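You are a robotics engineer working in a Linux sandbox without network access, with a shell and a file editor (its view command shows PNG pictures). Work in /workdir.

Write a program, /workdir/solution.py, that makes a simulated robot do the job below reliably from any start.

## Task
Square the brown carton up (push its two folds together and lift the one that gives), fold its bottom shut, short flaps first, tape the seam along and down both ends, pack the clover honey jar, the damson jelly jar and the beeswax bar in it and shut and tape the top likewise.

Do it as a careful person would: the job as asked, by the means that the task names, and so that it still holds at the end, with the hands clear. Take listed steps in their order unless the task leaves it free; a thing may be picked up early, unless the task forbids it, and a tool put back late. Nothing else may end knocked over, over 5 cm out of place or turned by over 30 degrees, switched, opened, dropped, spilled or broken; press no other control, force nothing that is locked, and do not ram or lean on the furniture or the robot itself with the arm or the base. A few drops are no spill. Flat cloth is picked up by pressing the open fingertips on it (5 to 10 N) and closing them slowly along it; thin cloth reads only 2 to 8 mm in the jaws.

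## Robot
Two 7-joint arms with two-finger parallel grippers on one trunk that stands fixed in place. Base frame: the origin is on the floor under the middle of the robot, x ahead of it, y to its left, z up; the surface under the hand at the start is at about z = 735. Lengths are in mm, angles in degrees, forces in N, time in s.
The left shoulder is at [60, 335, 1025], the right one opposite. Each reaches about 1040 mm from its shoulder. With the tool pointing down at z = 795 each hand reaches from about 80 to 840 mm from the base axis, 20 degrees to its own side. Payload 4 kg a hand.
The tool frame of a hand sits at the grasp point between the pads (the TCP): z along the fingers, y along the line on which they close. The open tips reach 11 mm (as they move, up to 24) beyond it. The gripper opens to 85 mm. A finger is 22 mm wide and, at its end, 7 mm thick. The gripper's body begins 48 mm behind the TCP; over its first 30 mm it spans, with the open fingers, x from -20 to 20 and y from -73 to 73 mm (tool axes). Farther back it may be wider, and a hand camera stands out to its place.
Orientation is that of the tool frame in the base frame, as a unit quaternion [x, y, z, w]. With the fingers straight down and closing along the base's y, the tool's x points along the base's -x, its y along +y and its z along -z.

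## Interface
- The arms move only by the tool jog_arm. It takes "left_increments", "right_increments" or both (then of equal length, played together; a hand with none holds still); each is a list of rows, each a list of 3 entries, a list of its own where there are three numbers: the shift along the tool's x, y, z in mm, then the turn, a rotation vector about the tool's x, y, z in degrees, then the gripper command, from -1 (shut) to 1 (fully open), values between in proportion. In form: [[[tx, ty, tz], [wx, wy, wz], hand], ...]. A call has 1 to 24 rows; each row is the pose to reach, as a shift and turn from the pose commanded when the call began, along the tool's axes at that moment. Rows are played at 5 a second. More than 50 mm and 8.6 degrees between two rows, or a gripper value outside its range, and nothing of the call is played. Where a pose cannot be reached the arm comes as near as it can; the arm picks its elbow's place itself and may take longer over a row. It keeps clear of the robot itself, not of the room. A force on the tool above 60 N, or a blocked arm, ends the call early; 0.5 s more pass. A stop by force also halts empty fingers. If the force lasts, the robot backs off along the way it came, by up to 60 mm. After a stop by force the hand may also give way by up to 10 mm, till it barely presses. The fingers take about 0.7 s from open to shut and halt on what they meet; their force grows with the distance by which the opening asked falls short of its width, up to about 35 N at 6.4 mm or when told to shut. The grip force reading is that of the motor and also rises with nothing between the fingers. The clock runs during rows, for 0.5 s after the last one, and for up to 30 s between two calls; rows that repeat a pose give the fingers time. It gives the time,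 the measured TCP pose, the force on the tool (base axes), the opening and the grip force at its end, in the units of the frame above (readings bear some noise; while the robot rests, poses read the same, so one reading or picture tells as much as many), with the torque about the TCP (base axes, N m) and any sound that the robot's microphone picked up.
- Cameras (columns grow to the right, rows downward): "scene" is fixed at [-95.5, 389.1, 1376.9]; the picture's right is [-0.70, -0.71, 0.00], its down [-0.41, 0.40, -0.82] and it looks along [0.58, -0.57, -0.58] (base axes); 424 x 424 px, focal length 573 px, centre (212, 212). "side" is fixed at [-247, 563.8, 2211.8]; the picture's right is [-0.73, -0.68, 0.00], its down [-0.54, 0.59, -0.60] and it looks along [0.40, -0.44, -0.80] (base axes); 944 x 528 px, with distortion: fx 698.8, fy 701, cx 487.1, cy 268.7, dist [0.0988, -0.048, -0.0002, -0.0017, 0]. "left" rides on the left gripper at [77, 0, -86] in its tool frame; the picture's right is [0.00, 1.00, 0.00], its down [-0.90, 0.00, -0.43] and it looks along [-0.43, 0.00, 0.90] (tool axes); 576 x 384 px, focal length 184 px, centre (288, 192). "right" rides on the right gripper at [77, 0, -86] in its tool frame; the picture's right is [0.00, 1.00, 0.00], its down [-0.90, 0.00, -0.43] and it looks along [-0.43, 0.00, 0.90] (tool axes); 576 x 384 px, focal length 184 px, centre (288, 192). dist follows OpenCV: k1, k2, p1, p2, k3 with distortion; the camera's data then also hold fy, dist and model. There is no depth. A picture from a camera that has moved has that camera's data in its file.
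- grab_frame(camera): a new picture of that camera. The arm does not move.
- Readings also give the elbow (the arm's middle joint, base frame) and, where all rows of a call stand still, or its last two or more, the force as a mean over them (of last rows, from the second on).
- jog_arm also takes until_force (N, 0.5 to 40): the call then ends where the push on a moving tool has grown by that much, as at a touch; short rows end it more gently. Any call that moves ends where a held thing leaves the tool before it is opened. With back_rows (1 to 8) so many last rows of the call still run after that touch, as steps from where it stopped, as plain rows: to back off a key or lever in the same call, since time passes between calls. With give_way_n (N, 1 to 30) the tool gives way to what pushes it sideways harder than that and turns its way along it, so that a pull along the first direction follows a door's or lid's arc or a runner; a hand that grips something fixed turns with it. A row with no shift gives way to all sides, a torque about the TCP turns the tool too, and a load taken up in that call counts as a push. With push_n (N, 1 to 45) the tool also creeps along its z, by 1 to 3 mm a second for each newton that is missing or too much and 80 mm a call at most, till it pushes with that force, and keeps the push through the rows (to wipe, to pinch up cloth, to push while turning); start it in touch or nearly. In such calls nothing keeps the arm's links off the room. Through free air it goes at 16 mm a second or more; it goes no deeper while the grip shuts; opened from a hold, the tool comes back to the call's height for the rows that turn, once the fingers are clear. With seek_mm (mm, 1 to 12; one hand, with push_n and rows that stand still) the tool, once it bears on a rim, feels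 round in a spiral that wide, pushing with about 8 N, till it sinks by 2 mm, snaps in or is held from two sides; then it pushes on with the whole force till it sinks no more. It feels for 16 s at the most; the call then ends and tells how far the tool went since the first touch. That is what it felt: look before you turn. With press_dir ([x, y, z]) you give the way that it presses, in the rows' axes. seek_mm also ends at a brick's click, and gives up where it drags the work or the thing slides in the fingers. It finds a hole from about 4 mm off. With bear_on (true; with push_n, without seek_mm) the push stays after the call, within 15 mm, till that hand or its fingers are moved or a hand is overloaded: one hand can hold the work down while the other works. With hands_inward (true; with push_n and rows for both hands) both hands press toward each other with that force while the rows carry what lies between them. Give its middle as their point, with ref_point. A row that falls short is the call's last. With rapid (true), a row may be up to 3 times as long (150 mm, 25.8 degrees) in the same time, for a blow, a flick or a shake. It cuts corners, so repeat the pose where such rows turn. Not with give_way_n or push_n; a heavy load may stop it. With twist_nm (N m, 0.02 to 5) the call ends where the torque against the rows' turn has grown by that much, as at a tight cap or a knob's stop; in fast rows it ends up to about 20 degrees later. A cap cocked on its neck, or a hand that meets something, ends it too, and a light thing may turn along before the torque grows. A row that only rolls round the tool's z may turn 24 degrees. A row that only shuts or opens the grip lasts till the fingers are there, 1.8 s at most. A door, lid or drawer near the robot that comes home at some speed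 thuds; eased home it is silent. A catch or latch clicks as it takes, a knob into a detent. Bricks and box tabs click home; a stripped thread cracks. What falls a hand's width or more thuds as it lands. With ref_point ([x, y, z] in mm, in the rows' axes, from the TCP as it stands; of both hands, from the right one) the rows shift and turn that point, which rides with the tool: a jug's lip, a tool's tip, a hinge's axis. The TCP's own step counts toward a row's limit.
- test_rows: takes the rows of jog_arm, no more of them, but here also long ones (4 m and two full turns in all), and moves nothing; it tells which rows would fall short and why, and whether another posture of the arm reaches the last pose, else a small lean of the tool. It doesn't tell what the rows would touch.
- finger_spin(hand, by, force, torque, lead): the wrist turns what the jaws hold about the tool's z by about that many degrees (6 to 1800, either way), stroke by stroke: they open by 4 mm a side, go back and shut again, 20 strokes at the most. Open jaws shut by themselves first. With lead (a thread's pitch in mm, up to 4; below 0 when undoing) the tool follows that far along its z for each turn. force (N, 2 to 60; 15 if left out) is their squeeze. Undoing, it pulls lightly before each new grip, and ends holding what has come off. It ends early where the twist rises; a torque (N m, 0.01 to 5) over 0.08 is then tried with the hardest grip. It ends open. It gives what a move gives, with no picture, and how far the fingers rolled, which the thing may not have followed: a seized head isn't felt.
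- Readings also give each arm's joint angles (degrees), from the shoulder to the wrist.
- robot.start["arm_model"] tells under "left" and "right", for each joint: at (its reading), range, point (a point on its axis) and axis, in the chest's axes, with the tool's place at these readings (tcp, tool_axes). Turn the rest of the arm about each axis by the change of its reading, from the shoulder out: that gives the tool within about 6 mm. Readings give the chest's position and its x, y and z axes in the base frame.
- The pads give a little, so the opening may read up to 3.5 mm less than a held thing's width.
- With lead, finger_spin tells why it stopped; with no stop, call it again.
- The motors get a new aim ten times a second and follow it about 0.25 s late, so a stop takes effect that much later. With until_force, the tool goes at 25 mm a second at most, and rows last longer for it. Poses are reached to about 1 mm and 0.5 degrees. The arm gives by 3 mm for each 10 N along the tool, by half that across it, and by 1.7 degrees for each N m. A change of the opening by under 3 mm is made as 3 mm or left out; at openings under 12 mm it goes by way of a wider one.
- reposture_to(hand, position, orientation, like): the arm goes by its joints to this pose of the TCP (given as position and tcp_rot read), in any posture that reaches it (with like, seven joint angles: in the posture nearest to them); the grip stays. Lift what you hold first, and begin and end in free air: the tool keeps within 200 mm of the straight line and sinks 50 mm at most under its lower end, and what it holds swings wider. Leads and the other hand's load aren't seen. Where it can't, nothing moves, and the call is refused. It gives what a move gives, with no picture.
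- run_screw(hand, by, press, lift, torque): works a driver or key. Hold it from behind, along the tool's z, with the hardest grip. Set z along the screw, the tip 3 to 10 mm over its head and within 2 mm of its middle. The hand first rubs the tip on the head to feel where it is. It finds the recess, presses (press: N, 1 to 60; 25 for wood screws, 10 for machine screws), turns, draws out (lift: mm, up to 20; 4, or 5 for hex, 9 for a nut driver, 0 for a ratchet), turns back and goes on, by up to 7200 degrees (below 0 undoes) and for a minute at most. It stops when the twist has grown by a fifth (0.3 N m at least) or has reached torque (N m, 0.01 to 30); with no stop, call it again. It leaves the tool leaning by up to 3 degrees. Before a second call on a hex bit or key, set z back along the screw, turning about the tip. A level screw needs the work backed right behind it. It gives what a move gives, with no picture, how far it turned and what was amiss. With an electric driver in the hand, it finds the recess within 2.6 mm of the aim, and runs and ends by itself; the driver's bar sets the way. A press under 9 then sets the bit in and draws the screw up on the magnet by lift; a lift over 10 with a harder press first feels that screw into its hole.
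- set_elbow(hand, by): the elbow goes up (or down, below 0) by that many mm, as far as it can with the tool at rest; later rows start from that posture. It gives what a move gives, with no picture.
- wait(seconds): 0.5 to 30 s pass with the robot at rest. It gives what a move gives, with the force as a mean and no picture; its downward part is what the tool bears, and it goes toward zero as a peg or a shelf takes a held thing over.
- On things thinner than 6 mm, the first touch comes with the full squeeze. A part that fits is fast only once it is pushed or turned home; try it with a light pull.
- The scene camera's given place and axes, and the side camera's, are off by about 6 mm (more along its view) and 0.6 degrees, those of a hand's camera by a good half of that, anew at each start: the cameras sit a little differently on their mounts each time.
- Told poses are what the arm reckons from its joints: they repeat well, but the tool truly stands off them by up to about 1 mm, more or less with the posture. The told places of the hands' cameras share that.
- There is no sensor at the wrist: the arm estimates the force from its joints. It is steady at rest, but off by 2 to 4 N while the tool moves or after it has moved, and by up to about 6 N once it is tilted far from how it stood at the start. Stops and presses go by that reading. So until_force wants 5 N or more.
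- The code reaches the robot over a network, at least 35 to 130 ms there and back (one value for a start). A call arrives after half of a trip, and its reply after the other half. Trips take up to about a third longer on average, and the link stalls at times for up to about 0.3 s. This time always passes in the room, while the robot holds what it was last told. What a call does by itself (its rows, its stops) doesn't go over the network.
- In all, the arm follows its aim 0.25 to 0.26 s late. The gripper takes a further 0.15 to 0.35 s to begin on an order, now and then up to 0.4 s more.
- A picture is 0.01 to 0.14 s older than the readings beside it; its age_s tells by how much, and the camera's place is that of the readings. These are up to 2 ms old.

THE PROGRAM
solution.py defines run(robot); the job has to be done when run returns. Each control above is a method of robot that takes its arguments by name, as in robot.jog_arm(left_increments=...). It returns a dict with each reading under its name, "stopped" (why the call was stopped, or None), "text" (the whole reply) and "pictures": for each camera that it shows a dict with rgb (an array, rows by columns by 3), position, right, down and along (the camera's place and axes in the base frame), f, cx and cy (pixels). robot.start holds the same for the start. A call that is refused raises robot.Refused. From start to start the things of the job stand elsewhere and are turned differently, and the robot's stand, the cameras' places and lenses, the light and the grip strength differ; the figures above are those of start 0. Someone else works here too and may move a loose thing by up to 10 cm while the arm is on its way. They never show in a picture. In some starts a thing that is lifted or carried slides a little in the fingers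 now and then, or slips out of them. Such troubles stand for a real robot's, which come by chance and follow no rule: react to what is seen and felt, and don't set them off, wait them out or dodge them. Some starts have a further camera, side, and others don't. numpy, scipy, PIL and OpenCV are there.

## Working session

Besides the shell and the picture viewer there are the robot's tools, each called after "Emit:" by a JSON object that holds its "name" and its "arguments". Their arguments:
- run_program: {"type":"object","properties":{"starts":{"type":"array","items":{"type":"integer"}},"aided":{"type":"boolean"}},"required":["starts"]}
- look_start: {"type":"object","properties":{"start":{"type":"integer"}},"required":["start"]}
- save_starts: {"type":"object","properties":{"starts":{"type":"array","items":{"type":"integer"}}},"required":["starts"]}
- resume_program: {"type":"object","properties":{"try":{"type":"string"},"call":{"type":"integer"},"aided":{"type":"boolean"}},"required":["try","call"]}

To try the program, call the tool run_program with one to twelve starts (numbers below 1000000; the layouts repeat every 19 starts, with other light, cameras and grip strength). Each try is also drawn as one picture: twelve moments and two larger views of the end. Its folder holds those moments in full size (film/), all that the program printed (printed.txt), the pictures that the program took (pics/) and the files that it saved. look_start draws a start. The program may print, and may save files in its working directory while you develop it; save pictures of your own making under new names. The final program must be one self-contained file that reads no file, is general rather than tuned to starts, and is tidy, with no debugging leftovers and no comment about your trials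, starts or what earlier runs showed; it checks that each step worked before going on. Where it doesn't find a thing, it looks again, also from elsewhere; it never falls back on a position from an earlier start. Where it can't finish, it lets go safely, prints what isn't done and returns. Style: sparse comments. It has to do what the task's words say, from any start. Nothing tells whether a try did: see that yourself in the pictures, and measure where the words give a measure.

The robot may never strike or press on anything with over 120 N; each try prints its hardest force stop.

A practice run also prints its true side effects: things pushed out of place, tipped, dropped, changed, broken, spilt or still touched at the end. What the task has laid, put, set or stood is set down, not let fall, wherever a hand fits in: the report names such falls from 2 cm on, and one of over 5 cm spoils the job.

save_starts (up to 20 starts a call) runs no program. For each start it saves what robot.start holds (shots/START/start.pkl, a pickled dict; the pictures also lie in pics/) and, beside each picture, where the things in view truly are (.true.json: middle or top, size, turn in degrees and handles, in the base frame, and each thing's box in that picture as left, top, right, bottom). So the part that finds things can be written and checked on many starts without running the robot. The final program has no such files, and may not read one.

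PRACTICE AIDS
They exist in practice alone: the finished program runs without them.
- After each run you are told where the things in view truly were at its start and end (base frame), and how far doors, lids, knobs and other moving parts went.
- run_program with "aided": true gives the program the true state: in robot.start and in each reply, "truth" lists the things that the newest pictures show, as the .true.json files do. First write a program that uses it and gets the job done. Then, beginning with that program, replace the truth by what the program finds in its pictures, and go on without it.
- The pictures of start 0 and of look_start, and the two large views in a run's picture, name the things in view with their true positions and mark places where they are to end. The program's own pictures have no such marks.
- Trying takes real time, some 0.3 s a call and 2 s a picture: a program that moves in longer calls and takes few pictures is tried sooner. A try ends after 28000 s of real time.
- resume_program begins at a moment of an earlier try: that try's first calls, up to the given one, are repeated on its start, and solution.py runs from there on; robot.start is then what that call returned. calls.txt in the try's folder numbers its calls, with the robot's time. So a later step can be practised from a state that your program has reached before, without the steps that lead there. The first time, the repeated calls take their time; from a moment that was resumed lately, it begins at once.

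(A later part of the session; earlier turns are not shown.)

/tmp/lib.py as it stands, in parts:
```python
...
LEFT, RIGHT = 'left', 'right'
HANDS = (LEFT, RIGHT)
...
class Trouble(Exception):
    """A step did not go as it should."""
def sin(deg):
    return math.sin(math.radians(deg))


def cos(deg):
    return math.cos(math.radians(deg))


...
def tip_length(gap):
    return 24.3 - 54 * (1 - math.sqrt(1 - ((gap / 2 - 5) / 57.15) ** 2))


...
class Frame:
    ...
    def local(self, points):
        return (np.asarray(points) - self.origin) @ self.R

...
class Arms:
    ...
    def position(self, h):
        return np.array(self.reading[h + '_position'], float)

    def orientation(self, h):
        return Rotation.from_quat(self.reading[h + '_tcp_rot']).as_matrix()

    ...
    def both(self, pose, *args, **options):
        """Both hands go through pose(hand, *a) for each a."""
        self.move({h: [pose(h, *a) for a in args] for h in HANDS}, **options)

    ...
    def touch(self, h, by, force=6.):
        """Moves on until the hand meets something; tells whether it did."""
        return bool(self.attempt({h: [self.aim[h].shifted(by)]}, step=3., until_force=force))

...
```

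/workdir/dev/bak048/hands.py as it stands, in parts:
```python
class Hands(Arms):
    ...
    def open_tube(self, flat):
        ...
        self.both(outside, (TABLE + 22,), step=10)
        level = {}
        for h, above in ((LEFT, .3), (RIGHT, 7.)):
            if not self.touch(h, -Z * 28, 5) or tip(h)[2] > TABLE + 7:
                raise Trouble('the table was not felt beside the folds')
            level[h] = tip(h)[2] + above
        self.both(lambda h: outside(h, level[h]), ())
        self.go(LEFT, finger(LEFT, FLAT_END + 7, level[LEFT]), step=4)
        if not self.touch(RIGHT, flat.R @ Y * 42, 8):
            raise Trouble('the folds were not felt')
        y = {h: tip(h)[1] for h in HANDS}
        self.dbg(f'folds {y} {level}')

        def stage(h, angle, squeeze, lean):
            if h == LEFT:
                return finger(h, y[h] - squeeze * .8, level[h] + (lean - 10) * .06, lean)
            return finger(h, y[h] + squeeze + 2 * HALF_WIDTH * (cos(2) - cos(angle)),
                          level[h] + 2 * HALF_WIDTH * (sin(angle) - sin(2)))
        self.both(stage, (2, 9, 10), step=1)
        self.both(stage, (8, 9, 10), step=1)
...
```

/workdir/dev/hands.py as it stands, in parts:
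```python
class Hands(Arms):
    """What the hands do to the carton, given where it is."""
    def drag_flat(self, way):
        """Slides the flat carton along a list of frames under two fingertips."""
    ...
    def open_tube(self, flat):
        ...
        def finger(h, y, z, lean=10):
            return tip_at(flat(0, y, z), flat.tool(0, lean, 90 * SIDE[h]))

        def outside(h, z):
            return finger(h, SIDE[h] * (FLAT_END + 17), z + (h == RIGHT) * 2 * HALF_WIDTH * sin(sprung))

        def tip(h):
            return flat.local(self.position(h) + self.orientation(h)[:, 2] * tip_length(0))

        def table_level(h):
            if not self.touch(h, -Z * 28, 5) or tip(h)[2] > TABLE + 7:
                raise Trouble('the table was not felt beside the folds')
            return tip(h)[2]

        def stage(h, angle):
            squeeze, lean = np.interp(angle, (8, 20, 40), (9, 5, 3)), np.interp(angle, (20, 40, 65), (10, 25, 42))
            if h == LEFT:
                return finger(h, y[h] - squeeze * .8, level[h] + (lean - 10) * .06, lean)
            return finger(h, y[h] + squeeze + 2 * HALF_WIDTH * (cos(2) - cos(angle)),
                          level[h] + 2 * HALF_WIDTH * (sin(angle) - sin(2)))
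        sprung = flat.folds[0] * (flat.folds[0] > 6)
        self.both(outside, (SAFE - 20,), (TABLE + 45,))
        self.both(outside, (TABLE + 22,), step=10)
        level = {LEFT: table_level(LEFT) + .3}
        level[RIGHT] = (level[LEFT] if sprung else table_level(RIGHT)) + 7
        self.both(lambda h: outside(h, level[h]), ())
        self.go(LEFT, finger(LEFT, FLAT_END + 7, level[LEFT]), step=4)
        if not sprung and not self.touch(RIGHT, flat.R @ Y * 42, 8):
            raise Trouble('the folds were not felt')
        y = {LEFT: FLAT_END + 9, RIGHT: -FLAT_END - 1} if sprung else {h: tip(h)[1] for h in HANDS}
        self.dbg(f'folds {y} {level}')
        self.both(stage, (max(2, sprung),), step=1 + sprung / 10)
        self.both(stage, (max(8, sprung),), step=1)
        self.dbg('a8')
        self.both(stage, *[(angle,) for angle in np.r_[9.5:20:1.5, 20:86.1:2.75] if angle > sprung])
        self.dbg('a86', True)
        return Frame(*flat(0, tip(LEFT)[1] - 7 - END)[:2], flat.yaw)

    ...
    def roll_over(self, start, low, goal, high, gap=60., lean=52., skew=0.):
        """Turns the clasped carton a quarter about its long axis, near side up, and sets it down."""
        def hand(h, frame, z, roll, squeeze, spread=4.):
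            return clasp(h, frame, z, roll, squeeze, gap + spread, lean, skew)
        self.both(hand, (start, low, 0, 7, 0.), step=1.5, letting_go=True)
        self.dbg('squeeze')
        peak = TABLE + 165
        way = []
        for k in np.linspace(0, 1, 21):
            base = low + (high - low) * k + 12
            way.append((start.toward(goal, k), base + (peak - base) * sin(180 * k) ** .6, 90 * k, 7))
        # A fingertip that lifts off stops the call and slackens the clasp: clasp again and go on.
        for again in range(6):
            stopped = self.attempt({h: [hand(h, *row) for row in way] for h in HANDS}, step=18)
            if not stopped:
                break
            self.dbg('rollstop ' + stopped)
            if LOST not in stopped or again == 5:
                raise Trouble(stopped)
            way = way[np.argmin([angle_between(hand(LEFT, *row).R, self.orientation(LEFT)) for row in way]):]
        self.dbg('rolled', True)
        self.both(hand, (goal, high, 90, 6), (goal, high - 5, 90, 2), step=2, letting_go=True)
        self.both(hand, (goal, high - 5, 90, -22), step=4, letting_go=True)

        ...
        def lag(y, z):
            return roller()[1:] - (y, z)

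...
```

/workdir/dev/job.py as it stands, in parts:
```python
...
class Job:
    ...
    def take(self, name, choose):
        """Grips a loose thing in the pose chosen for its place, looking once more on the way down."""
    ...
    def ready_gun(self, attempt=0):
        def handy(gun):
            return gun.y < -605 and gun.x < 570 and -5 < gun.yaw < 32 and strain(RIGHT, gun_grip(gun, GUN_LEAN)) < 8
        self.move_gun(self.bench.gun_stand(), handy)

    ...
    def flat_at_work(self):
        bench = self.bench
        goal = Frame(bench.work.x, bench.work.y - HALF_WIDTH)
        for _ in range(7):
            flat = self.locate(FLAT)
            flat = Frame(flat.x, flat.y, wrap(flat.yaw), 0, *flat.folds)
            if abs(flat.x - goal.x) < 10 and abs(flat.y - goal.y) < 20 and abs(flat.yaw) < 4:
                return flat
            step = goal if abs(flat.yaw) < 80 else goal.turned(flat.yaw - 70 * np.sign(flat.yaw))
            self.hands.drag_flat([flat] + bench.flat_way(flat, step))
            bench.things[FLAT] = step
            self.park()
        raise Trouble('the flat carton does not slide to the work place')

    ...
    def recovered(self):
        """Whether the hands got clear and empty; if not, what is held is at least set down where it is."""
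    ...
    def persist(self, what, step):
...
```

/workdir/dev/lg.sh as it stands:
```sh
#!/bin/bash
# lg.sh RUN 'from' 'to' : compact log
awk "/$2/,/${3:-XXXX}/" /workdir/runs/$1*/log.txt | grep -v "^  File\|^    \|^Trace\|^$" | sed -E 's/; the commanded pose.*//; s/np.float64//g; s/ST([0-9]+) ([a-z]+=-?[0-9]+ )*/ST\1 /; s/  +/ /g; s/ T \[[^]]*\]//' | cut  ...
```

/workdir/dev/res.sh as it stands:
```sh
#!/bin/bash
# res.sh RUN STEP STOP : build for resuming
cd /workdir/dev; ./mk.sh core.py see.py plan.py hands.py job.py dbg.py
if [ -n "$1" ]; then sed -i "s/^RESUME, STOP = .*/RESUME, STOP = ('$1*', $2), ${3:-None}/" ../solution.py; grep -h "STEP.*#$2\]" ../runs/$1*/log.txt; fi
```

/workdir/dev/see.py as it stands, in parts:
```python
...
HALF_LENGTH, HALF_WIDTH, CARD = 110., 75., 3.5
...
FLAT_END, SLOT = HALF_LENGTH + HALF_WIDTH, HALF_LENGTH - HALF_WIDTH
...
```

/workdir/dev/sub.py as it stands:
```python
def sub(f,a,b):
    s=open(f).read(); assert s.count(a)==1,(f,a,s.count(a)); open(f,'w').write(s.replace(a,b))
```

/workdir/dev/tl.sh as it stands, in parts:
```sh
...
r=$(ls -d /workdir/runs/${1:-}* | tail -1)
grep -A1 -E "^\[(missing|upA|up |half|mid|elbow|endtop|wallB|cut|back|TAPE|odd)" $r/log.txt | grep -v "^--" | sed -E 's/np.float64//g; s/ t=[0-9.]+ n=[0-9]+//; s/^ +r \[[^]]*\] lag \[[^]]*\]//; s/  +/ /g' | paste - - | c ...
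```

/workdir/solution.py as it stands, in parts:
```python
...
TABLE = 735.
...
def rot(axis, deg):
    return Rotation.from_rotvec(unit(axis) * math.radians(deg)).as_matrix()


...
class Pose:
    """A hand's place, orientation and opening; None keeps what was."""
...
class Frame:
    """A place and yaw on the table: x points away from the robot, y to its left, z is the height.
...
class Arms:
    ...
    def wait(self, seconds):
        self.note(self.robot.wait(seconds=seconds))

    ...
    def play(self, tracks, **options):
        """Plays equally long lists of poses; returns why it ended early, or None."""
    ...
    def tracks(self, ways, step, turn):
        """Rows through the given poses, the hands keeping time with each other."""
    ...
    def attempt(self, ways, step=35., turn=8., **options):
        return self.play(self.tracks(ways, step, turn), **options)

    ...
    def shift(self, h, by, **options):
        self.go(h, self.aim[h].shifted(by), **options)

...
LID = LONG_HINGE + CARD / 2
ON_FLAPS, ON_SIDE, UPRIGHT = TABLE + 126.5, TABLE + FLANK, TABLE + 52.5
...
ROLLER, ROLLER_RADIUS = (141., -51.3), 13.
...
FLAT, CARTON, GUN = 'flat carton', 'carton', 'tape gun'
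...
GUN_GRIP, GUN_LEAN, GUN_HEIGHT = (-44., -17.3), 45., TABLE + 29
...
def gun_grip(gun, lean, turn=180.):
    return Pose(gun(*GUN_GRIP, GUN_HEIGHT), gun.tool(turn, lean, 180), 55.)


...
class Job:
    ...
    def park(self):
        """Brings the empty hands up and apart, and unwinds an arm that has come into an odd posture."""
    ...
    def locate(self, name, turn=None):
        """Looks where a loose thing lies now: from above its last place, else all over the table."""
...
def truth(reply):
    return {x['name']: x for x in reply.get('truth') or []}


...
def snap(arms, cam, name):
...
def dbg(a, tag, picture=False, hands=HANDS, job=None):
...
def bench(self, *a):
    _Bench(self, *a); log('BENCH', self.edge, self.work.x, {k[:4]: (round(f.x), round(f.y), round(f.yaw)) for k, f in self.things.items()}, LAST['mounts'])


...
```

```bash
cd /workdir/dev; for r in ../runs/058_start{27,29,31,36}; do grep -A3 "^\[back" $r/log.txt | grep -A1 "^\[set" | grep "^   r" | sed -E 's/lag.*\] [0-9.]+//' ; done; for r in ../runs/05[5-9]*; do grep -A2 "^\[squeeze" $r/log.txt | grep "^   [lr]" | sed -E 's/.*lag \[ *[-0-9.]+ +([-0-9.]+).*/\1/' | tr '\n' ' '; echo; done | python -c "
import sys,numpy as np
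R=[l.split() for l in sys.stdin]
for k in range(3):
    v=np.array([(float(r[2*k]),float(r[2*k+1])) for r in R if len(r)==6]); d=v[:,0]-v[:,1]; print(k,len(v),np.sort(d).round(1)[[0,1,2,len(d)//2,-1]])"
python - <<'E'
from sub import sub
sub('hands.py', "z + (h == RIGHT) * 2 * HALF_WIDTH * sin(sprung))", "z + (h == RIGHT) * arc(start)[1])")
sub('hands.py', """        def tip(h):
            return flat.local(self.position(h) + self.orientation(h)[:, 2] * tip_length(0))
""", """        def arc(angle):
            return 2 * HALF_WIDTH * np.array([cos(2) - cos(angle), sin(angle) - sin(2)])

        def tip(h):
            return flat.local(self.position(h) + self.orientation(h)[:, 2] * tip_length(0))
""")
sub('hands.py', """            return finger(h, y[h] + squeeze + 2 * HALF_WIDTH * (cos(2) - cos(angle)),
                          level[h] + 2 * HALF_WIDTH * (sin(angle) - sin(2)))
        sprung = flat.folds[0] * (flat.folds[0] > 6)
""", """            return finger(h, *(arc(angle) + (y[h] + squeeze, level[h])))
        start = max(2, flat.folds[0] - 5)
""")
sub('hands.py', "(level[LEFT] if sprung else table_level(RIGHT)) + 7", "(level[LEFT] if start > 2 else table_level(RIGHT)) + 7")
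sub('hands.py', """        if not sprung and not self.touch(RIGHT, flat.R @ Y * 42, 8):
            raise Trouble('the folds were not felt')
        y = {LEFT: FLAT_END + 9, RIGHT: -FLAT_END - 1} if sprung else {h: tip(h)[1] for h in HANDS}
""", """        felt = self.touch(RIGHT, flat.R @ Y * 42, 8)
        if not felt and start == 2:
            raise Trouble('the folds were not felt')
        y = {LEFT: tip(LEFT)[1], RIGHT: tip(RIGHT)[1] - arc(start)[0] if felt else -FLAT_END - 3}
""")
sub('hands.py', """        self.both(stage, (max(2, sprung),), step=1 + sprung / 10)
        self.both(stage, (max(8, sprung),), step=1)
""", """        self.both(stage, (start,), step=1)
        self.both(stage, (max(8, start),), step=1)
""")
sub('hands.py', "if angle > sprung])", "if angle > start])")
E
```

```text
   r [ 498.5 -640.6  764. ]  -99 109 -98 115 110 60 -8
   r [ 478.8 -641.8  764.6]  -102 107 -96 116 108 58 -8
   r [ 478.8 -642.6  764.3]  -102 107 -97 116 108 59 -7
   r [ 467.6 -655.4  764.4]  -101 108 -102 100 83 65 33
   r [ 467.2 -656.4  764.4]  -101 108 -101 100 82 65 33
   r [ 503.2 -649.5  763.9]  -98 107 -99 105 95 59 14
   r [ 504.7 -650.6  764.3]  -98 108 -100 105 96 60 13
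0 27 [11.8 11.9 12.2 12.8 14.4]
1 27 [ 9.5 10.  10.8 11.7 12.7]
2 27 [12.7 12.8 12.9 13.5 14.6]
```

```bash
cd /workdir/dev; python - <<'E'
from sub import sub
sub('hands.py', """        self.dbg('squeeze')
""", """        self.dbg('squeeze')
        if (self.lag(LEFT) - self.lag(RIGHT)) @ start.R[:, 1] < 4:
            raise Trouble('the carton was not felt between the hands')
""")
E
cat > hook.py <<'E'


TRIES = 5
_open, _clasp, _stand = Hands.open_tube, Hands.clasp_tube, Job.stand_up
N = [0]
def open_tube(self, flat):
    tube = _open(self, flat); N[0] += 1
    if N[0] == 1: raise Trouble('HOOK abort after opening')
    return tube
def clasp_tube(self, tube):
    _clasp(self, tube)
    if N[0] == 2:
        self.both(clasp, (tube, ON_SIDE + 6, 0, 7, 81), step=1.5); self.dbg('HOOK squeeze'); raise Trouble('HOOK abort after clasp')
def stand_up(self, attempt):
    if attempt == 2:
        f = self.locate(FLAT); self.hands.drag_flat([f, Frame(f.x, f.y + 30, f.yaw + 8)]); self.park()
    _stand(self, attempt)
Hands.open_tube, Hands.clasp_tube, Job.stand_up = open_tube, clasp_tube, stand_up
E
./res.sh 058_start29 2 3; cat hook.py >> ../solution.py
```

```text
[STEP open the carton #2] t=98.5 n=64
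```

Emit:
{"name": "resume_program", "arguments": {"try": "058_start29", "call": 64, "aided": true}}

```text
start 29: the program ran to its end; ended at 416 s after 146 calls; force stops 0; side effects: none; picture: runs/060_start29/film.png
truly, at the start (base frame, mm): brown carton middle [417.0, -99.0, 737.0], turned -63.0 degrees; clover honey jar middle [469.0, 111.0, 768.0], turned 164.0 degrees; brown carton inside top [378.0, -119.0, 813.0], turned -63.0 degrees; damson jelly jar middle [293.0, 125.0, 768.0], turned 174.0 degrees; beeswax bar middle [527.0, 251.0, 747.0], turned 30.0 degrees; brown carton back wall middle [485.0, -232.0, 746.0], turned to 178.0 degrees (shut 90.0, open 0.0); brown carton back top flap middle [565.0, -192.0, 746.0], turned to 0.0 degrees (shut 90.0, open 0.0); brown carton right wall middle [502.0, -264.0, 739.0], turned to 2.0 degrees (shut 90.0, open 0.0); brown carton right top flap middle [577.0, -225.0, 739.0], turned to -0.0 degrees (shut 90.0, open 0.0); brown carton back bottom flap middle [406.0, -273.0, 746.0], turned to 0.0 degrees (shut 90.0, open 0.0); brown carton right bottom flap middle [426.0, -302.0, 739.0], turned to -0.0 degrees (shut 90.0, open 0.0); brown carton front top flap middle [496.0, -59.0, 737.0], turned to 0.0 degrees (shut 90.0, open 0.0); brown carton left wall middle [401.0, -68.0, 743.0], turned to 2.0 degrees (shut 90.0, open 0.0); brown carton left top flap middle [477.0, -29.0, 743.0], turned to 0.0 degrees (shut 90.0, open 0.0); carton leaflet middle [759.0, -151.0, 868.0], turned -90.0 degrees; brown carton front bottom flap middle [338.0, -139.0, 737.0], turned to 0.0 degrees (shut 90.0, open 0.0)
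truly, at the end (base frame, mm): brown carton middle [367.0, -182.0, 861.0], turned -76.0 degrees; clover honey jar middle [469.0, 111.0, 768.0], turned 164.0 degrees; brown carton inside top [442.0, -163.0, 906.0], turned -76.0 degrees; damson jelly jar middle [399.0, 216.0, 768.0], turned 173.0 degrees; beeswax bar middle [527.0, 251.0, 747.0], turned 30.0 degrees; brown carton front bottom flap middle [367.0, -182.0, 950.0], turned to 0.4 degrees (shut 90.0, open 0.0); brown carton left bottom flap middle [415.0, -94.0, 946.0], turned to -0.0 degrees (shut 90.0, open 0.0); brown carton back bottom flap middle [515.0, -223.0, 950.0], turned to 0.0 degrees (shut 90.0, open 0.0); brown carton right bottom flap middle [467.0, -311.0, 946.0], turned to -0.0 degrees (shut 90.0, open 0.0); brown carton left wall middle [415.0, -94.0, 861.0], turned to 59.7 degrees (shut 90.0, open 0.0); brown carton back wall middle [515.0, -223.0, 861.0], turned to 120.3 degrees (shut 90.0, open 0.0); brown carton right wall middle [467.0, -311.0, 861.0], turned to 59.7 degrees (shut 90.0, open 0.0); brown carton left top flap middle [415.0, -94.0, 777.0], turned to 0.0 degrees (shut 90.0, open 0.0); brown carton front top flap middle [367.0, -182.0, 773.0], turned to 0.5 degrees (shut 90.0, open 0.0); brown carton right top flap middle [467.0, -311.0, 777.0], turned to -0.0 degrees (shut 90.0, open 0.0); brown carton back top flap middle [514.0, -223.0, 773.0], turned to 0.6 degrees (shut 90.0, open 0.0)
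truly, parts that move: brown carton back wall turns from 90 (shut) to 0 (open) degrees: 178 at the start, 88.2 to 178 on the way, 120.3 at the end; brown carton back top flap turns from 90 (shut) to 0 (open) degrees: 0 at the start, 0 to 0.6 on the way, 0.6 at the end; brown carton right wall turns from 90 (shut) to 0 (open) degrees: 2 at the start, 2 to 91.8 on the way, 59.7 at the end; brown carton right top flap turns from 90 (shut) to 0 (open) degrees: -0 at the start, -0 to -0 on the way, -0 at the end; brown carton back bottom flap turns from 90 (shut) to 0 (open) degrees: 0 at the start, 0 to 0 on the way, 0 at the end; brown carton right bottom flap turns from 90 (shut) to 0 (open) degrees: -0 at the start, -0 to -0 on the way, -0 at the end; brown carton front top flap turns from 90 (shut) to 0 (open) degrees: 0 at the start, 0 to 0.5 on the way, 0.5 at the end; brown carton left wall turns from 90 (shut) to 0 (open) degrees: 2 at the start, 2 to 91.8 on the way, 59.7 at the end
Trouble at "open the carton": HOOK abort after opening
Trouble at "open the carton": HOOK abort after clasp
Done.
real 447
```

```bash
cd /workdir/dev; ./lg.sh 060 'STEP open' 'STEP square' 200 | grep -vE "find (clover|damson|bees)|None|parked|^ ST|Trouble" | grep -vE "^ [lr] \[ *4(69|70)\." | awk '/^\[|find/{printf "\n%s", substr($0,1,100); next}{printf " %s", $0}' | sed -E 's/ F \[[^]]*\] [0-9.]+( -?[0-9]+){7}//g; s/t=[0-9.]+ n=[0-9]+//' | cut -c1-190
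```

```text
[STEP open the carton #2] 
 find flat carton 452.2 -165.2 26.9 sk 0.0 fits 1.00 seen 1.00
[press]   l [407.6 -75.9 769.4] lag [ 0.3 -0. 4.4]  r [ 497.6 -254. 770.8] lag [0.4 0.5 5.8]
 find flat carton 446.6 -274.2 2.1 sk 0.0 fits 1.00 seen 1.00
[folds {'left': (196.60243819915038), 'right': (-183.5164864486672)} {'left': (736.1720074332443), '  l [440.6 -73.7 760.4] lag [0. 0. 0.]  r [ 453. -461.6 766. ] lag [0. 0. 0.]
[a8]   l [440.8 -73.9 760. ] lag [1.1 6.8 0.1]  r [ 453.2 -458.2 781.6] lag [ 0.2 -6.8 0.1]
[a86]   l [438.6 -64.3 755.8] lag [-0.5 -0.3 -0.2]  r [ 448.3 -319.8 911.7] lag [ 0.1 -0.4 1.4]
[trouble]   l [438.6 -64.3 755.8] lag [-0.5 -0.3 -0.2]  r [ 448.3 -319.8 911.7] lag [ 0.1 -0.4 1.4]
 find flat carton 471.7 -211.2 -177.2 sk 0.0 fits 0.59 seen 1.00
 find carton 473.8 -260.8 -89.0 sk 0.0 fits 0.61 seen 0.71 folds [10.3 12. ]
 find carton 443.8 -211.7 1.7 sk 0.0 fits 0.66 seen 1.00 folds [34.4 20. ]
 find carton 446.0 -213.6 1.8 sk -0.0 fits 0.85 seen 1.00 folds [36.6 28. ]
 find carton 446.0 -213.6 1.8 sk -0.0 fits 0.85 seen 1.00 folds [36.6 36. ]
 find carton 446.0 -213.6 1.8 sk -0.0 fits 0.85 seen 1.00 folds [36.6 44. ]
 find carton 445.5 -213.2 1.8 sk -0.0 fits 0.83 seen 1.00 folds [36.7 28. ]
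 find carton 445.5 -213.2 1.8 sk -0.0 fits 0.83 seen 1.00 folds [36.7 36. ]
 find carton 445.5 -213.2 1.8 sk -0.0 fits 0.83 seen 1.00 folds [36.7 44. ]
[press]   l [ 442. -113. 769.7] lag [-0.4 0.3 4.7]  r [ 449. -313.1 770.9] lag [0.4 0.1 5.9]
 find flat carton 446.7 -272.7 0.4 sk -0.0 fits 0.91 seen 1.00
[folds {'left': (195.2370795125979), 'right': (-189.20776906650084)} {'left': (736.1555105969409), '  l [445.5 -73.5 760.2] lag [0. 0. 0.]  r [ 448.5 -466. 766.4] lag [0. 0. 0.]
[a8]   l [446.2 -73.3 760.3] lag [1. 7.2 0.4]  r [ 448.5 -462.8 781.8] lag [ 0.4 -7.1 0.3]
[a86]   l [445.2 -63.6 756. ] lag [0.1 0.2 0. ]  r [ 446.2 -324.6 910.5] lag [-0.9 -0.9 0.2]
[slid]   l [433.2 -59.6 795.4] lag [ 0.3 0.9 -0. ]  r [ 433.9 -340.5 859.9] lag [-1.1 -0.5 0.5]
[opened]   l [439. -69.9 822.6] lag [0.2 0.3 1. ]  r [ 440.2 -331.2 822. ] lag [-0.5 -1. 0.4]
[HOOK squeeze]   l [439.9 -71.7 820.6] lag [ 1.1 5.5 -1. ]  r [ 441. -330.2 822. ] lag [ 0.3 -7. 0.4]
[trouble]   l [439.9 -71.7 820.6] lag [ 1.1 5.5 -1. ]  r [ 441. -330.2 822. ] lag [ 0.3 -7. 0.4]  LOST 266.3 stopped in row 4 (right hand): t recover recovered persist
 find carton 470.8 -215.7 -82.4 sk 0.0 fits 0.63 seen 0.72 folds [15. 12.]
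 find carton 470.9 -215.7 -82.4 sk 0.0 fits 0.63 seen 0.72 folds [15.1 20. ]
 find carton 440.9 -185.8 8.2 sk 0.0 fits 0.73 seen 1.00 folds [40.7 28. ]
 find carton 440.9 -185.8 8.2 sk 0.0 fits 0.74 seen 1.00 folds [40.7 36. ]
 find carton 440.9 -185.8 8.2 sk 0.0 fits 0.74 seen 1.00 folds [40.7 44. ]
 find carton 470.4 -233.6 -83.5 sk 0.0 fits 0.57 seen 0.72 folds [14. 12.]
 find carton 470.5 -233.5 -83.4 sk 0.0 fits 0.57 seen 0.72 folds [14.1 20. ]
 find carton 440.4 -184.4 8.1 sk -0.0 fits 0.85 seen 1.00 folds [40.8 28. ]
 find carton 440.4 -184.5 8.1 sk -0.0 fits 0.85 seen 1.00 folds [40.8 36. ]
 find carton 440.4 -184.5 8.1 sk -0.0 fits 0.85 seen 1.00 folds [40.8 44. ]
[press]   l [426.1 -85.3 769.7] lag [0.4 0.3 4.7]  r [ 455.8 -283.5 770.9] lag [ 0.6 -0.2 5.9]
 find flat carton 439.0 -143.9 17.2 sk -0.0 fits 0.73 seen 1.00
 find carton 436.4 -142.9 16.5 sk -0.0 fits 0.93 seen 1.00 folds [ 8.5 12. ]
 find flat carton 438.6 -143.6 17.2 sk -0.0 fits 0.73 seen 1.00
 find carton 436.3 -143.3 16.6 sk -0.0 fits 0.96 seen 1.00 folds [ 8.3 12. ]
[press]   l [408. -46.9 769.3] lag [0.1 0.5 4.3]  r [ 465.1 -239.8 770.8] lag [ 0.3 -0.7 5.8]
 find flat carton 447.5 -276.9 1.4 sk -0.0 fits 0.75 seen 1.00
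 find carton 446.1 -275.9 1.0 sk 0.0 fits 0.95 seen 1.00 folds [ 7.1 12. ]
 find carton 385.9 -236.3 92.4 sk 0.0 fits 0.52 seen 1.00 folds [15.1 20. ]
 find carton 506.5 -312.3 -89.2 sk -0.0 fits 0.53 seen 0.63 folds [23.2 28. ]
 find carton 389.9 -322.6 91.1 sk -0.0 fits 0.56 seen 1.00 folds [15.6 36. ]
 find carton 493.6 -294.4 -90.6 sk -0.0 fits 0.51 seen 0.67 folds [44.9 44. ]
[folds {'left': (196.96884022767784), 'right': (-187.21198368407084)} {'left': (736.2638189750568),   l [444. -74.9 760.3] lag [0. 0. 0.]  r [ 449.6 -467. 768.1] lag [0. 0. 0.]
[a8]   l [444. -74.5 760.2] lag [1.4 7.5 0.2]  r [ 449.3 -463.6 783. ] lag [ 0. -6.7 0.4]
[a86]   l [442.3 -65.2 755.6] lag [-0. 0. -0.5]  r [ 445.6 -326.9 911.5] lag [-1.3 -2.1 0.1]
[slid]   l [429.8 -62.3 794.3] lag [-0.3 0. -1.1]  r [ 433.5 -343.5 859.5] lag [-1.6 -1.7 0.1]
[opened]   l [435.6 -71.7 820.9] lag [-0.5 0.3 -0.7]  r [ 439.7 -333.1 822. ] lag [-1. -1.1 0.4]
[squeeze]   l [436.9 -74.5 818.3] lag [ 0.7 4.5 -3.3]  r [ 441.2 -332.6 821.6] lag [ 0.6 -7.6 0. ]
[rolled]   l [439.3 -79.1 869.3] lag [-1.1 4.3 -1.8]  r [ 453.4 -333.4 887.2] lag [ 0.2 -7. 0.1]  LOST 401.3 stopped in row 11 (left hand): t move both roll_over
 find carton 441.9 -201.6 13.9 sk -29.7 fits 0.90 seen 1.00
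```

```bash
cd /workdir/dev; python - <<'E'
from sub import sub
sub('hands.py', """        felt = self.touch(RIGHT, flat.R @ Y * 42, 8)
        if not felt and start == 2:
            raise Trouble('the folds were not felt')
        y = {LEFT: tip(LEFT)[1], RIGHT: tip(RIGHT)[1] - arc(start)[0] if felt else -FLAT_END - 3}
""", """        if not self.touch(RIGHT, flat.R @ Y * 42, 8):
            raise Trouble('the folds were not felt')
        y = {LEFT: tip(LEFT)[1], RIGHT: tip(RIGHT)[1] - arc(start)[0]}
""")
sub('hands.py', "self.both(stage, (max(8, start),), step=1)", "self.both(stage, (8,), step=1)")
sub('hands.py', "np.r_[9.5:20:1.5, 20:86.1:2.75] if angle > start])", "np.r_[9.5:20:1.5, 20:86.1:2.75]])")
sub('job.py', "and abs(flat.yaw) < 4:", "and abs(flat.yaw) < 4 and flat.folds[0] < 13:")
E
cat > hook.py <<'E'


def drops(self):
    hands = self.hands
    self.persist('find', self.survey)
    self.persist('ready', self.ready_gun)
    f = self.locate(FLAT); w = self.bench.work
    box, top = w, ON_FLAPS + LID
    seed = int(abs(self.robot.start['left_position'][0]) * 10) % 7
    phases = [.25, .45, .6, .75, .9, 1., 1.5, 2.]
    for k in np.roll(phases, seed):
        try:
            self.ready_gun()
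            g, pose = self.take(GUN, lambda gun: gun_grip(gun, GUN_LEAN))
            roller = (g(*ROLLER, GUN_HEIGHT) - pose.p) @ pose.R; axes = pose.R.T @ g.R
            def gun(y, z, pitch):
                R = box.R @ rot(X, pitch) @ np.column_stack([-Z, -Y, -X]) @ axes.T
                return Pose(box(0, y, top + z) - R @ roller, R, 0.)
            hands.shift(RIGHT, Z * 45, step=10)
            tr = hands.tracks({RIGHT: [gun(-205, TABLE + 80 - top, 30)]}, 20, 7)[RIGHT]
            hands.play({RIGHT: tr[:int(min(k, 1) * len(tr))]})
            if k > 1:
                tr = hands.tracks({RIGHT: [gun(-160, 60, 10)]}, 25, 6)[RIGHT]
                hands.play({RIGHT: tr[:int((k - 1) * len(tr))]})
            hands.attempt({RIGHT: [Pose(gap=27.)] * 8}); self.held = None
            hands.wait(2); self.recovered()
            v = self.robot.grab_frame(camera=RIGHT); t = truth(v).get('red tape gun'); snap(hands, RIGHT, 'drop')
            print('drop', k, t and (t['centre'], t.get('yaw'), t.get('tilt')))
        except Trouble as t:
            print('stop at', k, t); break
Job.run = drops
E
./res.sh; cat hook.py >> ../solution.py
```

```text
(no output)
```

Emit:
{"name": "run_program", "arguments": {"starts": [27,30,33,35,38], "aided": true}}

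```text
start 27: the program ran to its end; ended at 401 s after 240 calls; force stops 0; side effects: none; picture: runs/061_start27/film.png
truly, at the start (base frame, mm): clover honey jar middle [443.0, 163.0, 768.0], turned -12.0 degrees; brown carton inside top [302.0, -38.0, 813.0], turned -76.0 degrees; damson jelly jar middle [595.0, -20.0, 768.0], turned -171.0 degrees; beeswax bar middle [561.0, 97.0, 747.0], turned 168.0 degrees; brown carton back top flap middle [468.0, -151.0, 746.0], turned to 0.0 degrees (shut 90.0, open 0.0); brown carton back wall middle [382.0, -172.0, 746.0], turned to 178.0 degrees (shut 90.0, open 0.0); carton leaflet middle [748.0, -127.0, 868.0], turned -92.0 degrees; brown carton front top flap middle [431.0, -5.0, 737.0], turned to 0.0 degrees (shut 90.0, open 0.0); brown carton back bottom flap middle [295.0, -194.0, 746.0], turned to 0.0 degrees (shut 90.0, open 0.0); brown carton left top flap middle [419.0, 28.0, 743.0], turned to 0.0 degrees (shut 90.0, open 0.0); brown carton left wall middle [337.0, 7.0, 743.0], turned to 2.0 degrees (shut 90.0, open 0.0); brown carton front bottom flap middle [259.0, -48.0, 737.0], turned to 0.0 degrees (shut 90.0, open 0.0); brown carton left bottom flap middle [254.0, -13.0, 743.0], turned to 0.0 degrees (shut 90.0, open 0.0); red tape gun middle [568.0, -547.0, 764.0], turned 5.0 degrees
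truly, at the end (base frame, mm): clover honey jar middle [443.0, 163.0, 768.0], turned -12.0 degrees; brown carton inside top [302.0, -38.0, 813.0], turned -76.0 degrees; damson jelly jar middle [618.0, 214.0, 768.0], turned -171.0 degrees; beeswax bar middle [561.0, 97.0, 747.0], turned 168.0 degrees; red tape gun middle [545.0, -468.0, 822.0], turned 111.0 degrees; brown carton left top flap middle [419.0, 28.0, 743.0], turned to 0.0 degrees (shut 90.0, open 0.0); brown carton front top flap middle [431.0, -5.0, 737.0], turned to 0.0 degrees (shut 90.0, open 0.0); brown carton left wall middle [337.0, 7.0, 743.0], turned to 2.0 degrees (shut 90.0, open 0.0); brown carton back top flap middle [468.0, -151.0, 746.0], turned to 0.0 degrees (shut 90.0, open 0.0); brown carton back wall middle [382.0, -172.0, 746.0], turned to 178.0 degrees (shut 90.0, open 0.0); carton leaflet middle [748.0, -127.0, 868.0], turned -92.0 degrees; brown carton back bottom flap middle [295.0, -194.0, 746.0], turned to 0.0 degrees (shut 90.0, open 0.0); brown carton left bottom flap middle [254.0, -13.0, 743.0], turned to 0.0 degrees (shut 90.0, open 0.0)
truly, parts that move: brown carton back top flap turns from 90 (shut) to 0 (open) degrees: 0 at the start, 0 to 0 on the way, 0 at the end; brown carton back wall turns from 90 (shut) to 0 (open) degrees: 178 at the start, 178 to 178 on the way, 178 at the end; brown carton front top flap turns from 90 (shut) to 0 (open) degrees: 0 at the start, 0 to 0 on the way, 0 at the end; brown carton back bottom flap turns from 90 (shut) to 0 (open) degrees: 0 at the start, 0 to 0 on the way, 0 at the end; brown carton left top flap turns from 90 (shut) to 0 (open) degrees: 0 at the start, 0 to 0 on the way, 0 at the end; brown carton left wall turns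 from 90 (shut) to 0 (open) degrees: 2 at the start, 2 to 2 on the way, 2 at the end; brown carton front bottom flap turns from 90 (shut) to 0 (open) degrees: 0 at the start, 0 to 0 on the way, 0 at the end; brown carton left bottom flap turns from 90 (shut) to 0 (open) degrees: 0 at the start, 0 to 0 on the way, 0 at the end
drop 0.25 ([564.0, -630.0, 764.0], 33.0, 0)
drop 0.45 ([575.0, -598.0, 764.0], 69.0, 0)
drop 0.6 ([648.0, -609.0, 764.0], 59.0, 0)
drop 0.75 ([545.0, -468.0, 822.0], 111.0, 90)
stop at 0.9 the tape gun was not found
real 432

start 30: the program ran to its end; ended at 169 s after 110 calls; force stops 0; side effects: none; picture: runs/061_start30/film.png
truly, at the start (base frame, mm): brown carton middle [480.0, -205.0, 737.0], turned -90.0 degrees; clover honey jar middle [343.0, 15.0, 768.0], turned 177.0 degrees; brown carton inside top [435.0, -205.0, 813.0], turned -90.0 degrees; damson jelly jar middle [483.0, 87.0, 768.0], turned 68.0 degrees; beeswax bar middle [649.0, 0.0, 747.0], turned 41.0 degrees; brown carton back wall middle [480.0, -355.0, 746.0], turned to 178.0 degrees (shut 90.0, open 0.0); brown carton back bottom flap middle [391.0, -355.0, 746.0], turned to 0.0 degrees (shut 90.0, open 0.0); brown carton left wall middle [480.0, -170.0, 743.0], turned to 2.0 degrees (shut 90.0, open 0.0); brown carton back top flap middle [569.0, -355.0, 746.0], turned to 0.0 degrees (shut 90.0, open 0.0); brown carton front bottom flap middle [391.0, -205.0, 737.0], turned to 0.0 degrees (shut 90.0, open 0.0); brown carton right wall middle [480.0, -390.0, 739.0], turned to 2.0 degrees (shut 90.0, open 0.0); brown carton left bottom flap middle [395.0, -170.0, 743.0], turned to 0.0 degrees (shut 90.0, open 0.0); brown carton front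 top flap middle [569.0, -205.0, 737.0], turned to 0.0 degrees (shut 90.0, open 0.0); brown carton right bottom flap middle [395.0, -390.0, 739.0], turned to -0.0 degrees (shut 90.0, open 0.0); brown carton left top flap middle [565.0, -170.0, 743.0], turned to 0.0 degrees (shut 90.0, open 0.0); brown carton right top flap middle [565.0, -390.0, 739.0], turned to -0.0 degrees (shut 90.0, open 0.0)
truly, at the end (base frame, mm): brown carton middle [479.0, -204.0, 737.0], turned -90.0 degrees; clover honey jar middle [400.0, 216.0, 768.0], turned 174.0 degrees; brown carton inside top [434.0, -203.0, 813.0], turned -90.0 degrees; damson jelly jar middle [480.0, 115.0, 768.0], turned 68.0 degrees; beeswax bar middle [649.0, 0.0, 747.0], turned 41.0 degrees; brown carton back wall middle [479.0, -353.0, 746.0], turned to 178.0 degrees (shut 90.0, open 0.0); brown carton back top flap middle [567.0, -354.0, 746.0], turned to 0.2 degrees (shut 90.0, open 0.0); brown carton right top flap middle [563.0, -389.0, 739.0], turned to 0.2 degrees (shut 90.0, open 0.0); brown carton right wall middle [479.0, -389.0, 739.0], turned to 2.0 degrees (shut 90.0, open 0.0); red tape gun middle [353.0, -334.0, 787.0], turned 179.0 degrees; brown carton back bottom flap middle [390.0, -353.0, 746.0], turned to 0.4 degrees (shut 90.0, open 0.0); brown carton right bottom flap middle [394.0, -388.0, 739.0], turned to -0.0 degrees (shut 90.0, open 0.0); brown carton front top flap middle [568.0, -204.0, 737.0], turned to 0.6 degrees (shut 90.0, open 0.0); carton leaflet middle [809.0, -300.0, 868.0], turned -90.0 degrees; brown carton left top flap middle [564.0, -169.0, 743.0], turned to -0.2 degrees (shut 90.0, open 0.0); brown carton left wall middle [479.0, -168.0, 743.0], turned to 2.0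 degrees (shut 90.0, open 0.0)
truly, parts that move: brown carton back wall turns from 90 (shut) to 0 (open) degrees: 178 at the start, 178 to 178 on the way, 178 at the end; brown carton back bottom flap turns from 90 (shut) to 0 (open) degrees: 0 at the start, 0 to 0.4 on the way, 0.4 at the end; brown carton left wall turns from 90 (shut) to 0 (open) degrees: 2 at the start, 2 to 2 on the way, 2 at the end; brown carton back top flap turns from 90 (shut) to 0 (open) degrees: 0 at the start, 0 to 0.2 on the way, 0.2 at the end; brown carton front bottom flap turns from 90 (shut) to 0 (open) degrees: 0 at the start, 0 to 0.3 on the way, 0.3 at the end; brown carton right wall turns from 90 (shut) to 0 (open) degrees: 2 at the start, 2 to 2 on the way, 2 at the end; brown carton left bottom flap turns from 90 (shut) to 0 (open) degrees: 0 at the start, 0 to 0 on the way, 0 at the end; brown carton front top flap turns from 90 (shut) to 0 (open) degrees: 0 at the start, 0 to 0.6 on the way, 0.6 at the end
drop 1.5 ([353.0, -334.0, 787.0], 179.0, 90)
stop at 2.0 the tape gun was not found
real 186

start 33: the program ran to its end; ended at 170 s after 109 calls; force stops 0; side effects: none; picture: runs/061_start33/film.png
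truly, at the start (base frame, mm): brown carton middle [323.0, -162.0, 737.0], turned -17.0 degrees; clover honey jar middle [436.0, 174.0, 768.0], turned -170.0 degrees; brown carton inside top [310.0, -205.0, 813.0], turned -17.0 degrees; damson jelly jar middle [426.0, 15.0, 768.0], turned -87.0 degrees; beeswax bar middle [337.0, 189.0, 747.0], turned 137.0 degrees; brown carton back bottom flap middle [441.0, -290.0, 746.0], turned to 0.0 degrees (shut 90.0, open 0.0); brown carton back wall middle [466.0, -205.0, 746.0], turned to 178.0 degrees (shut 90.0, open 0.0); brown carton right wall middle [500.0, -215.0, 739.0], turned to 2.0 degrees (shut 90.0, open 0.0); brown carton back top flap middle [492.0, -120.0, 746.0], turned to 0.0 degrees (shut 90.0, open 0.0); brown carton right top flap middle [524.0, -133.0, 739.0], turned to -0.0 degrees (shut 90.0, open 0.0); brown carton front bottom flap middle [297.0, -247.0, 737.0], turned to 0.0 degrees (shut 90.0, open 0.0); carton leaflet middle [723.0, -143.0, 868.0], turned -97.0 degrees; brown carton left bottom flap middle [265.0, -233.0, 743.0], turned to 0.0 degrees (shut 90.0, open 0.0); brown carton front top flap middle [348.0, -77.0, 737.0], turned to 0.0 degrees (shut 90.0, open 0.0); brown carton left top flap middle [313.0, -71.0, 743.0], turned to 0.0 degrees (shut 90.0, open 0.0); brown carton left wall middle [289.0, -152.0, 743.0], turned to 2.0 degrees (shut 90.0, open 0.0)
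truly, at the end (base frame, mm): brown carton middle [323.0, -162.0, 737.0], turned -17.0 degrees; clover honey jar middle [436.0, 174.0, 768.0], turned -170.0 degrees; brown carton inside top [310.0, -205.0, 813.0], turned -17.0 degrees; damson jelly jar middle [560.0, 115.0, 768.0], turned -87.0 degrees; beeswax bar middle [399.0, 296.0, 747.0], turned 137.0 degrees; red tape gun middle [551.0, -584.0, 784.0], turned 135.0 degrees; brown carton back bottom flap middle [441.0, -290.0, 746.0], turned to 0.0 degrees (shut 90.0, open 0.0); brown carton right wall middle [500.0, -215.0, 739.0], turned to 2.0 degrees (shut 90.0, open 0.0); brown carton back wall middle [466.0, -205.0, 746.0], turned to 178.0 degrees (shut 90.0, open 0.0); carton leaflet middle [723.0, -143.0, 868.0], turned -97.0 degrees; brown carton back top flap middle [492.0, -120.0, 746.0], turned to 0.0 degrees (shut 90.0, open 0.0); brown carton right top flap middle [524.0, -133.0, 739.0], turned to -0.0 degrees (shut 90.0, open 0.0); brown carton front bottom flap middle [297.0, -247.0, 737.0], turned to 0.0 degrees (shut 90.0, open 0.0); brown carton front top flap middle [348.0, -77.0, 737.0], turned to 0.0 degrees (shut 90.0, open 0.0); brown carton left top flap middle [313.0, -71.0, 743.0], turned to 0.0 degrees (shut 90.0, open 0.0); brown carton left bottom flap middle [265.0, -233.0, 743.0], turned to 0.0 degrees (shut 90.0, open 0.0)
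truly, parts that move: brown carton back bottom flap turns from 90 (shut) to 0 (open) degrees: 0 at the start, 0 to 0 on the way, 0 at the end; brown carton back wall turns from 90 (shut) to 0 (open) degrees: 178 at the start, 178 to 178 on the way, 178 at the end; brown carton right wall turns from 90 (shut) to 0 (open) degrees: 2 at the start, 2 to 2 on the way, 2 at the end; brown carton back top flap turns from 90 (shut) to 0 (open) degrees: 0 at the start, 0 to 0 on the way, 0 at the end; brown carton right top flap turns from 90 (shut) to 0 (open) degrees: -0 at the start, -0 to -0 on the way, -0 at the end; brown carton front bottom flap turns from 90 (shut) to 0 (open) degrees: 0 at the start, 0 to 0 on the way, 0 at the end; brown carton left bottom flap turns from 90 (shut) to 0 (open) degrees: 0 at the start, 0 to 0 on the way, 0 at the end; brown carton front top flap turns from 90 (shut) to 0 (open) degrees: 0 at the start, 0 to 0 on the way, 0 at the end
drop 0.75 ([551.0, -584.0, 784.0], 135.0, 90)
stop at 0.9 the tape gun was not found
real 193

start 35: the program ran to its end; ended at 474 s after 282 calls; force stops 0; side effects: none; picture: runs/061_start35/film.png
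truly, at the start (base frame, mm): brown carton middle [478.0, -238.0, 737.0], turned -126.0 degrees; clover honey jar middle [325.0, 24.0, 768.0], turned 59.0 degrees; brown carton inside top [441.0, -212.0, 813.0], turned -126.0 degrees; damson jelly jar middle [532.0, 102.0, 768.0], turned 0.0 degrees; beeswax bar middle [440.0, -16.0, 747.0], turned -23.0 degrees; brown carton back top flap middle [462.0, -412.0, 746.0], turned to 0.0 degrees (shut 90.0, open 0.0); brown carton right top flap middle [438.0, -438.0, 739.0], turned to -0.0 degrees (shut 90.0, open 0.0); red tape gun middle [464.0, -550.0, 764.0], turned 22.0 degrees; brown carton back wall middle [390.0, -360.0, 746.0], turned to 178.0 degrees (shut 90.0, open 0.0); brown carton right wall middle [369.0, -388.0, 739.0], turned to 2.0 degrees (shut 90.0, open 0.0); brown carton front top flap middle [550.0, -290.0, 737.0], turned to 0.0 degrees (shut 90.0, open 0.0); brown carton back bottom flap middle [318.0, -308.0, 746.0], turned to 0.0 degrees (shut 90.0, open 0.0); brown carton left top flap middle [567.0, -259.0, 743.0], turned to 0.0 degrees (shut 90.0, open 0.0); brown carton right bottom flap middle [300.0, -338.0, 739.0], turned to -0.0 degrees (shut 90.0, open 0.0); brown carton left wall middle [498.0, -210.0, 743.0], turned to 2.0 degrees (shut 90.0, open 0.0); brown carton front bottom flap middle [406.0, -186.0, 737.0], turned to 0.0 degrees (shut 90.0, open 0.0)
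truly, at the end (base frame, mm): brown carton middle [476.0, -234.0, 737.0], turned -127.0 degrees; clover honey jar middle [421.0, 175.0, 768.0], turned 59.0 degrees; brown carton inside top [440.0, -208.0, 813.0], turned -127.0 degrees; damson jelly jar middle [532.0, 102.0, 768.0], turned 0.0 degrees; beeswax bar middle [540.0, 235.0, 747.0], turned -23.0 degrees; red tape gun middle [571.0, -574.0, 784.0], turned 103.0 degrees; brown carton back top flap middle [457.0, -408.0, 746.0], turned to 0.5 degrees (shut 90.0, open 0.0); brown carton front top flap middle [547.0, -288.0, 737.0], turned to 0.4 degrees (shut 90.0, open 0.0); brown carton right top flap middle [433.0, -433.0, 739.0], turned to -0.1 degrees (shut 90.0, open 0.0); brown carton left top flap middle [565.0, -257.0, 743.0], turned to 0.0 degrees (shut 90.0, open 0.0); brown carton back wall middle [386.0, -354.0, 746.0], turned to 178.0 degrees (shut 90.0, open 0.0); brown carton right wall middle [365.0, -383.0, 739.0], turned to 2.0 degrees (shut 90.0, open 0.0); carton leaflet middle [779.0, -277.0, 868.0], turned -91.0 degrees; brown carton left wall middle [497.0, -206.0, 743.0], turned to 2.0 degrees (shut 90.0, open 0.0); brown carton back bottom flap middle [315.0, -301.0, 746.0], turned to 0.1 degrees (shut 90.0, open 0.0); brown carton right bottom flap middle [297.0, -331.0, 739.0], turned to 0.1 degrees (shut 90.0, open 0.0)
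truly, parts that move: brown carton back top flap turns from 90 (shut) to 0 (open) degrees: 0 at the start, 0 to 0.5 on the way, 0.5 at the end; brown carton right top flap turns from 90 (shut) to 0 (open) degrees: -0 at the start, -0.1 to -0 on the way, -0.1 at the end; brown carton back wall turns from 90 (shut) to 0 (open) degrees: 178 at the start, 178 to 178 on the way, 178 at the end; brown carton right wall turns from 90 (shut) to 0 (open) degrees: 2 at the start, 2 to 2 on the way, 2 at the end; brown carton front top flap turns from 90 (shut) to 0 (open) degrees: 0 at the start, 0 to 0.4 on the way, 0.4 at the end; brown carton back bottom flap turns from 90 (shut) to 0 (open) degrees: 0 at the start, 0 to 0.1 on the way, 0.1 at the end; brown carton left top flap turns from 90 (shut) to 0 (open) degrees: 0 at the start, 0 to 0 on the way, 0 at the end; brown carton right bottom flap turns from 90 (shut) to 0 (open) degrees: -0 at the start, -0 to 0.1 on the way, 0.1 at the end
drop 0.25 ([516.0, -613.0, 764.0], 55.0, 0)
drop 0.45 ([550.0, -595.0, 764.0], 68.0, 0)
drop 0.6 ([625.0, -599.0, 764.0], 98.0, 0)
drop 0.75 ([571.0, -574.0, 784.0], 103.0, 90)
stop at 0.9 the tape gun was not found
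real 507

start 38: the program ran to its end; ended at 211 s after 131 calls; force stops 0; side effects: none; picture: runs/061_start38/film.png
truly, at the start (base frame, mm): brown carton middle [499.0, -106.0, 737.0], turned -100.0 degrees; clover honey jar middle [410.0, 66.0, 768.0], turned 76.0 degrees; brown carton inside top [455.0, -98.0, 813.0], turned -100.0 degrees; damson jelly jar middle [304.0, 23.0, 768.0], turned 44.0 degrees; beeswax bar middle [659.0, 30.0, 747.0], turned 131.0 degrees; brown carton back wall middle [473.0, -254.0, 746.0], turned to 178.0 degrees (shut 90.0, open 0.0); brown carton back bottom flap middle [385.0, -238.0, 746.0], turned to 0.0 degrees (shut 90.0, open 0.0); brown carton back top flap middle [560.0, -269.0, 746.0], turned to 0.0 degrees (shut 90.0, open 0.0); carton leaflet middle [738.0, -299.0, 868.0], turned -90.0 degrees; brown carton left wall middle [505.0, -71.0, 743.0], turned to 2.0 degrees (shut 90.0, open 0.0); brown carton left bottom flap middle [421.0, -57.0, 743.0], turned to 0.0 degrees (shut 90.0, open 0.0); brown carton front bottom flap middle [411.0, -90.0, 737.0], turned to 0.0 degrees (shut 90.0, open 0.0); brown carton front top flap middle [586.0, -121.0, 737.0], turned to 0.0 degrees (shut 90.0, open 0.0); brown carton left top flap middle [589.0, -86.0, 743.0], turned to 0.0 degrees (shut 90.0, open 0.0); red tape gun middle [454.0, -591.0, 764.0], turned 2.0 degrees
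truly, at the end (base frame, mm): brown carton middle [487.0, -42.0, 737.0], turned -109.0 degrees; clover honey jar middle [460.0, 135.0, 768.0], turned 76.0 degrees; brown carton inside top [445.0, -27.0, 814.0], turned -109.0 degrees; damson jelly jar middle [381.0, 233.0, 768.0], turned 43.0 degrees; beeswax bar middle [660.0, 30.0, 747.0], turned 131.0 degrees; red tape gun middle [526.0, -425.0, 822.0], turned 130.0 degrees; carton leaflet middle [738.0, -299.0, 868.0], turned -90.0 degrees; brown carton left wall middle [499.0, -8.0, 743.0], turned to 2.0 degrees (shut 90.0, open 0.0); brown carton left bottom flap middle [419.0, 19.0, 743.0], turned to 0.0 degrees (shut 90.0, open 0.0); brown carton back top flap middle [522.0, -212.0, 746.0], turned to 0.2 degrees (shut 90.0, open 0.0); brown carton left top flap middle [579.0, -36.0, 743.0], turned to 0.0 degrees (shut 90.0, open 0.0); brown carton front bottom flap middle [403.0, -13.0, 737.0], turned to -0.0 degrees (shut 90.0, open 0.0); brown carton back wall middle [439.0, -183.0, 746.0], turned to 178.0 degrees (shut 90.0, open 0.0); brown carton front top flap middle [571.0, -71.0, 737.0], turned to 0.0 degrees (shut 90.0, open 0.0); brown carton back bottom flap middle [355.0, -154.0, 746.0], turned to 0.0 degrees (shut 90.0, open 0.0)
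truly, parts that move: brown carton back wall turns from 90 (shut) to 0 (open) degrees: 178 at the start, 178 to 178 on the way, 178 at the end; brown carton back bottom flap turns from 90 (shut) to 0 (open) degrees: 0 at the start, 0 to 0 on the way, 0 at the end; brown carton back top flap turns from 90 (shut) to 0 (open) degrees: 0 at the start, 0 to 0.2 on the way, 0.2 at the end; brown carton left wall turns from 90 (shut) to 0 (open) degrees: 2 at the start, 2 to 2 on the way, 2 at the end; brown carton left bottom flap turns from 90 (shut) to 0 (open) degrees: 0 at the start, 0 to 0 on the way, 0 at the end; brown carton front bottom flap turns from 90 (shut) to 0 (open) degrees: 0 at the start, 0 to 0 on the way, -0 at the end; brown carton front top flap turns from 90 (shut) to 0 (open) degrees: 0 at the start, 0 to 0 on the way, 0 at the end; brown carton left top flap turns from 90 (shut) to 0 (open) degrees: 0 at the start, 0 to 0 on the way, 0 at the end
drop 1.0 ([526.0, -425.0, 822.0], 130.0, 90)
stop at 1.5 the tape gun was not found
real 235
```

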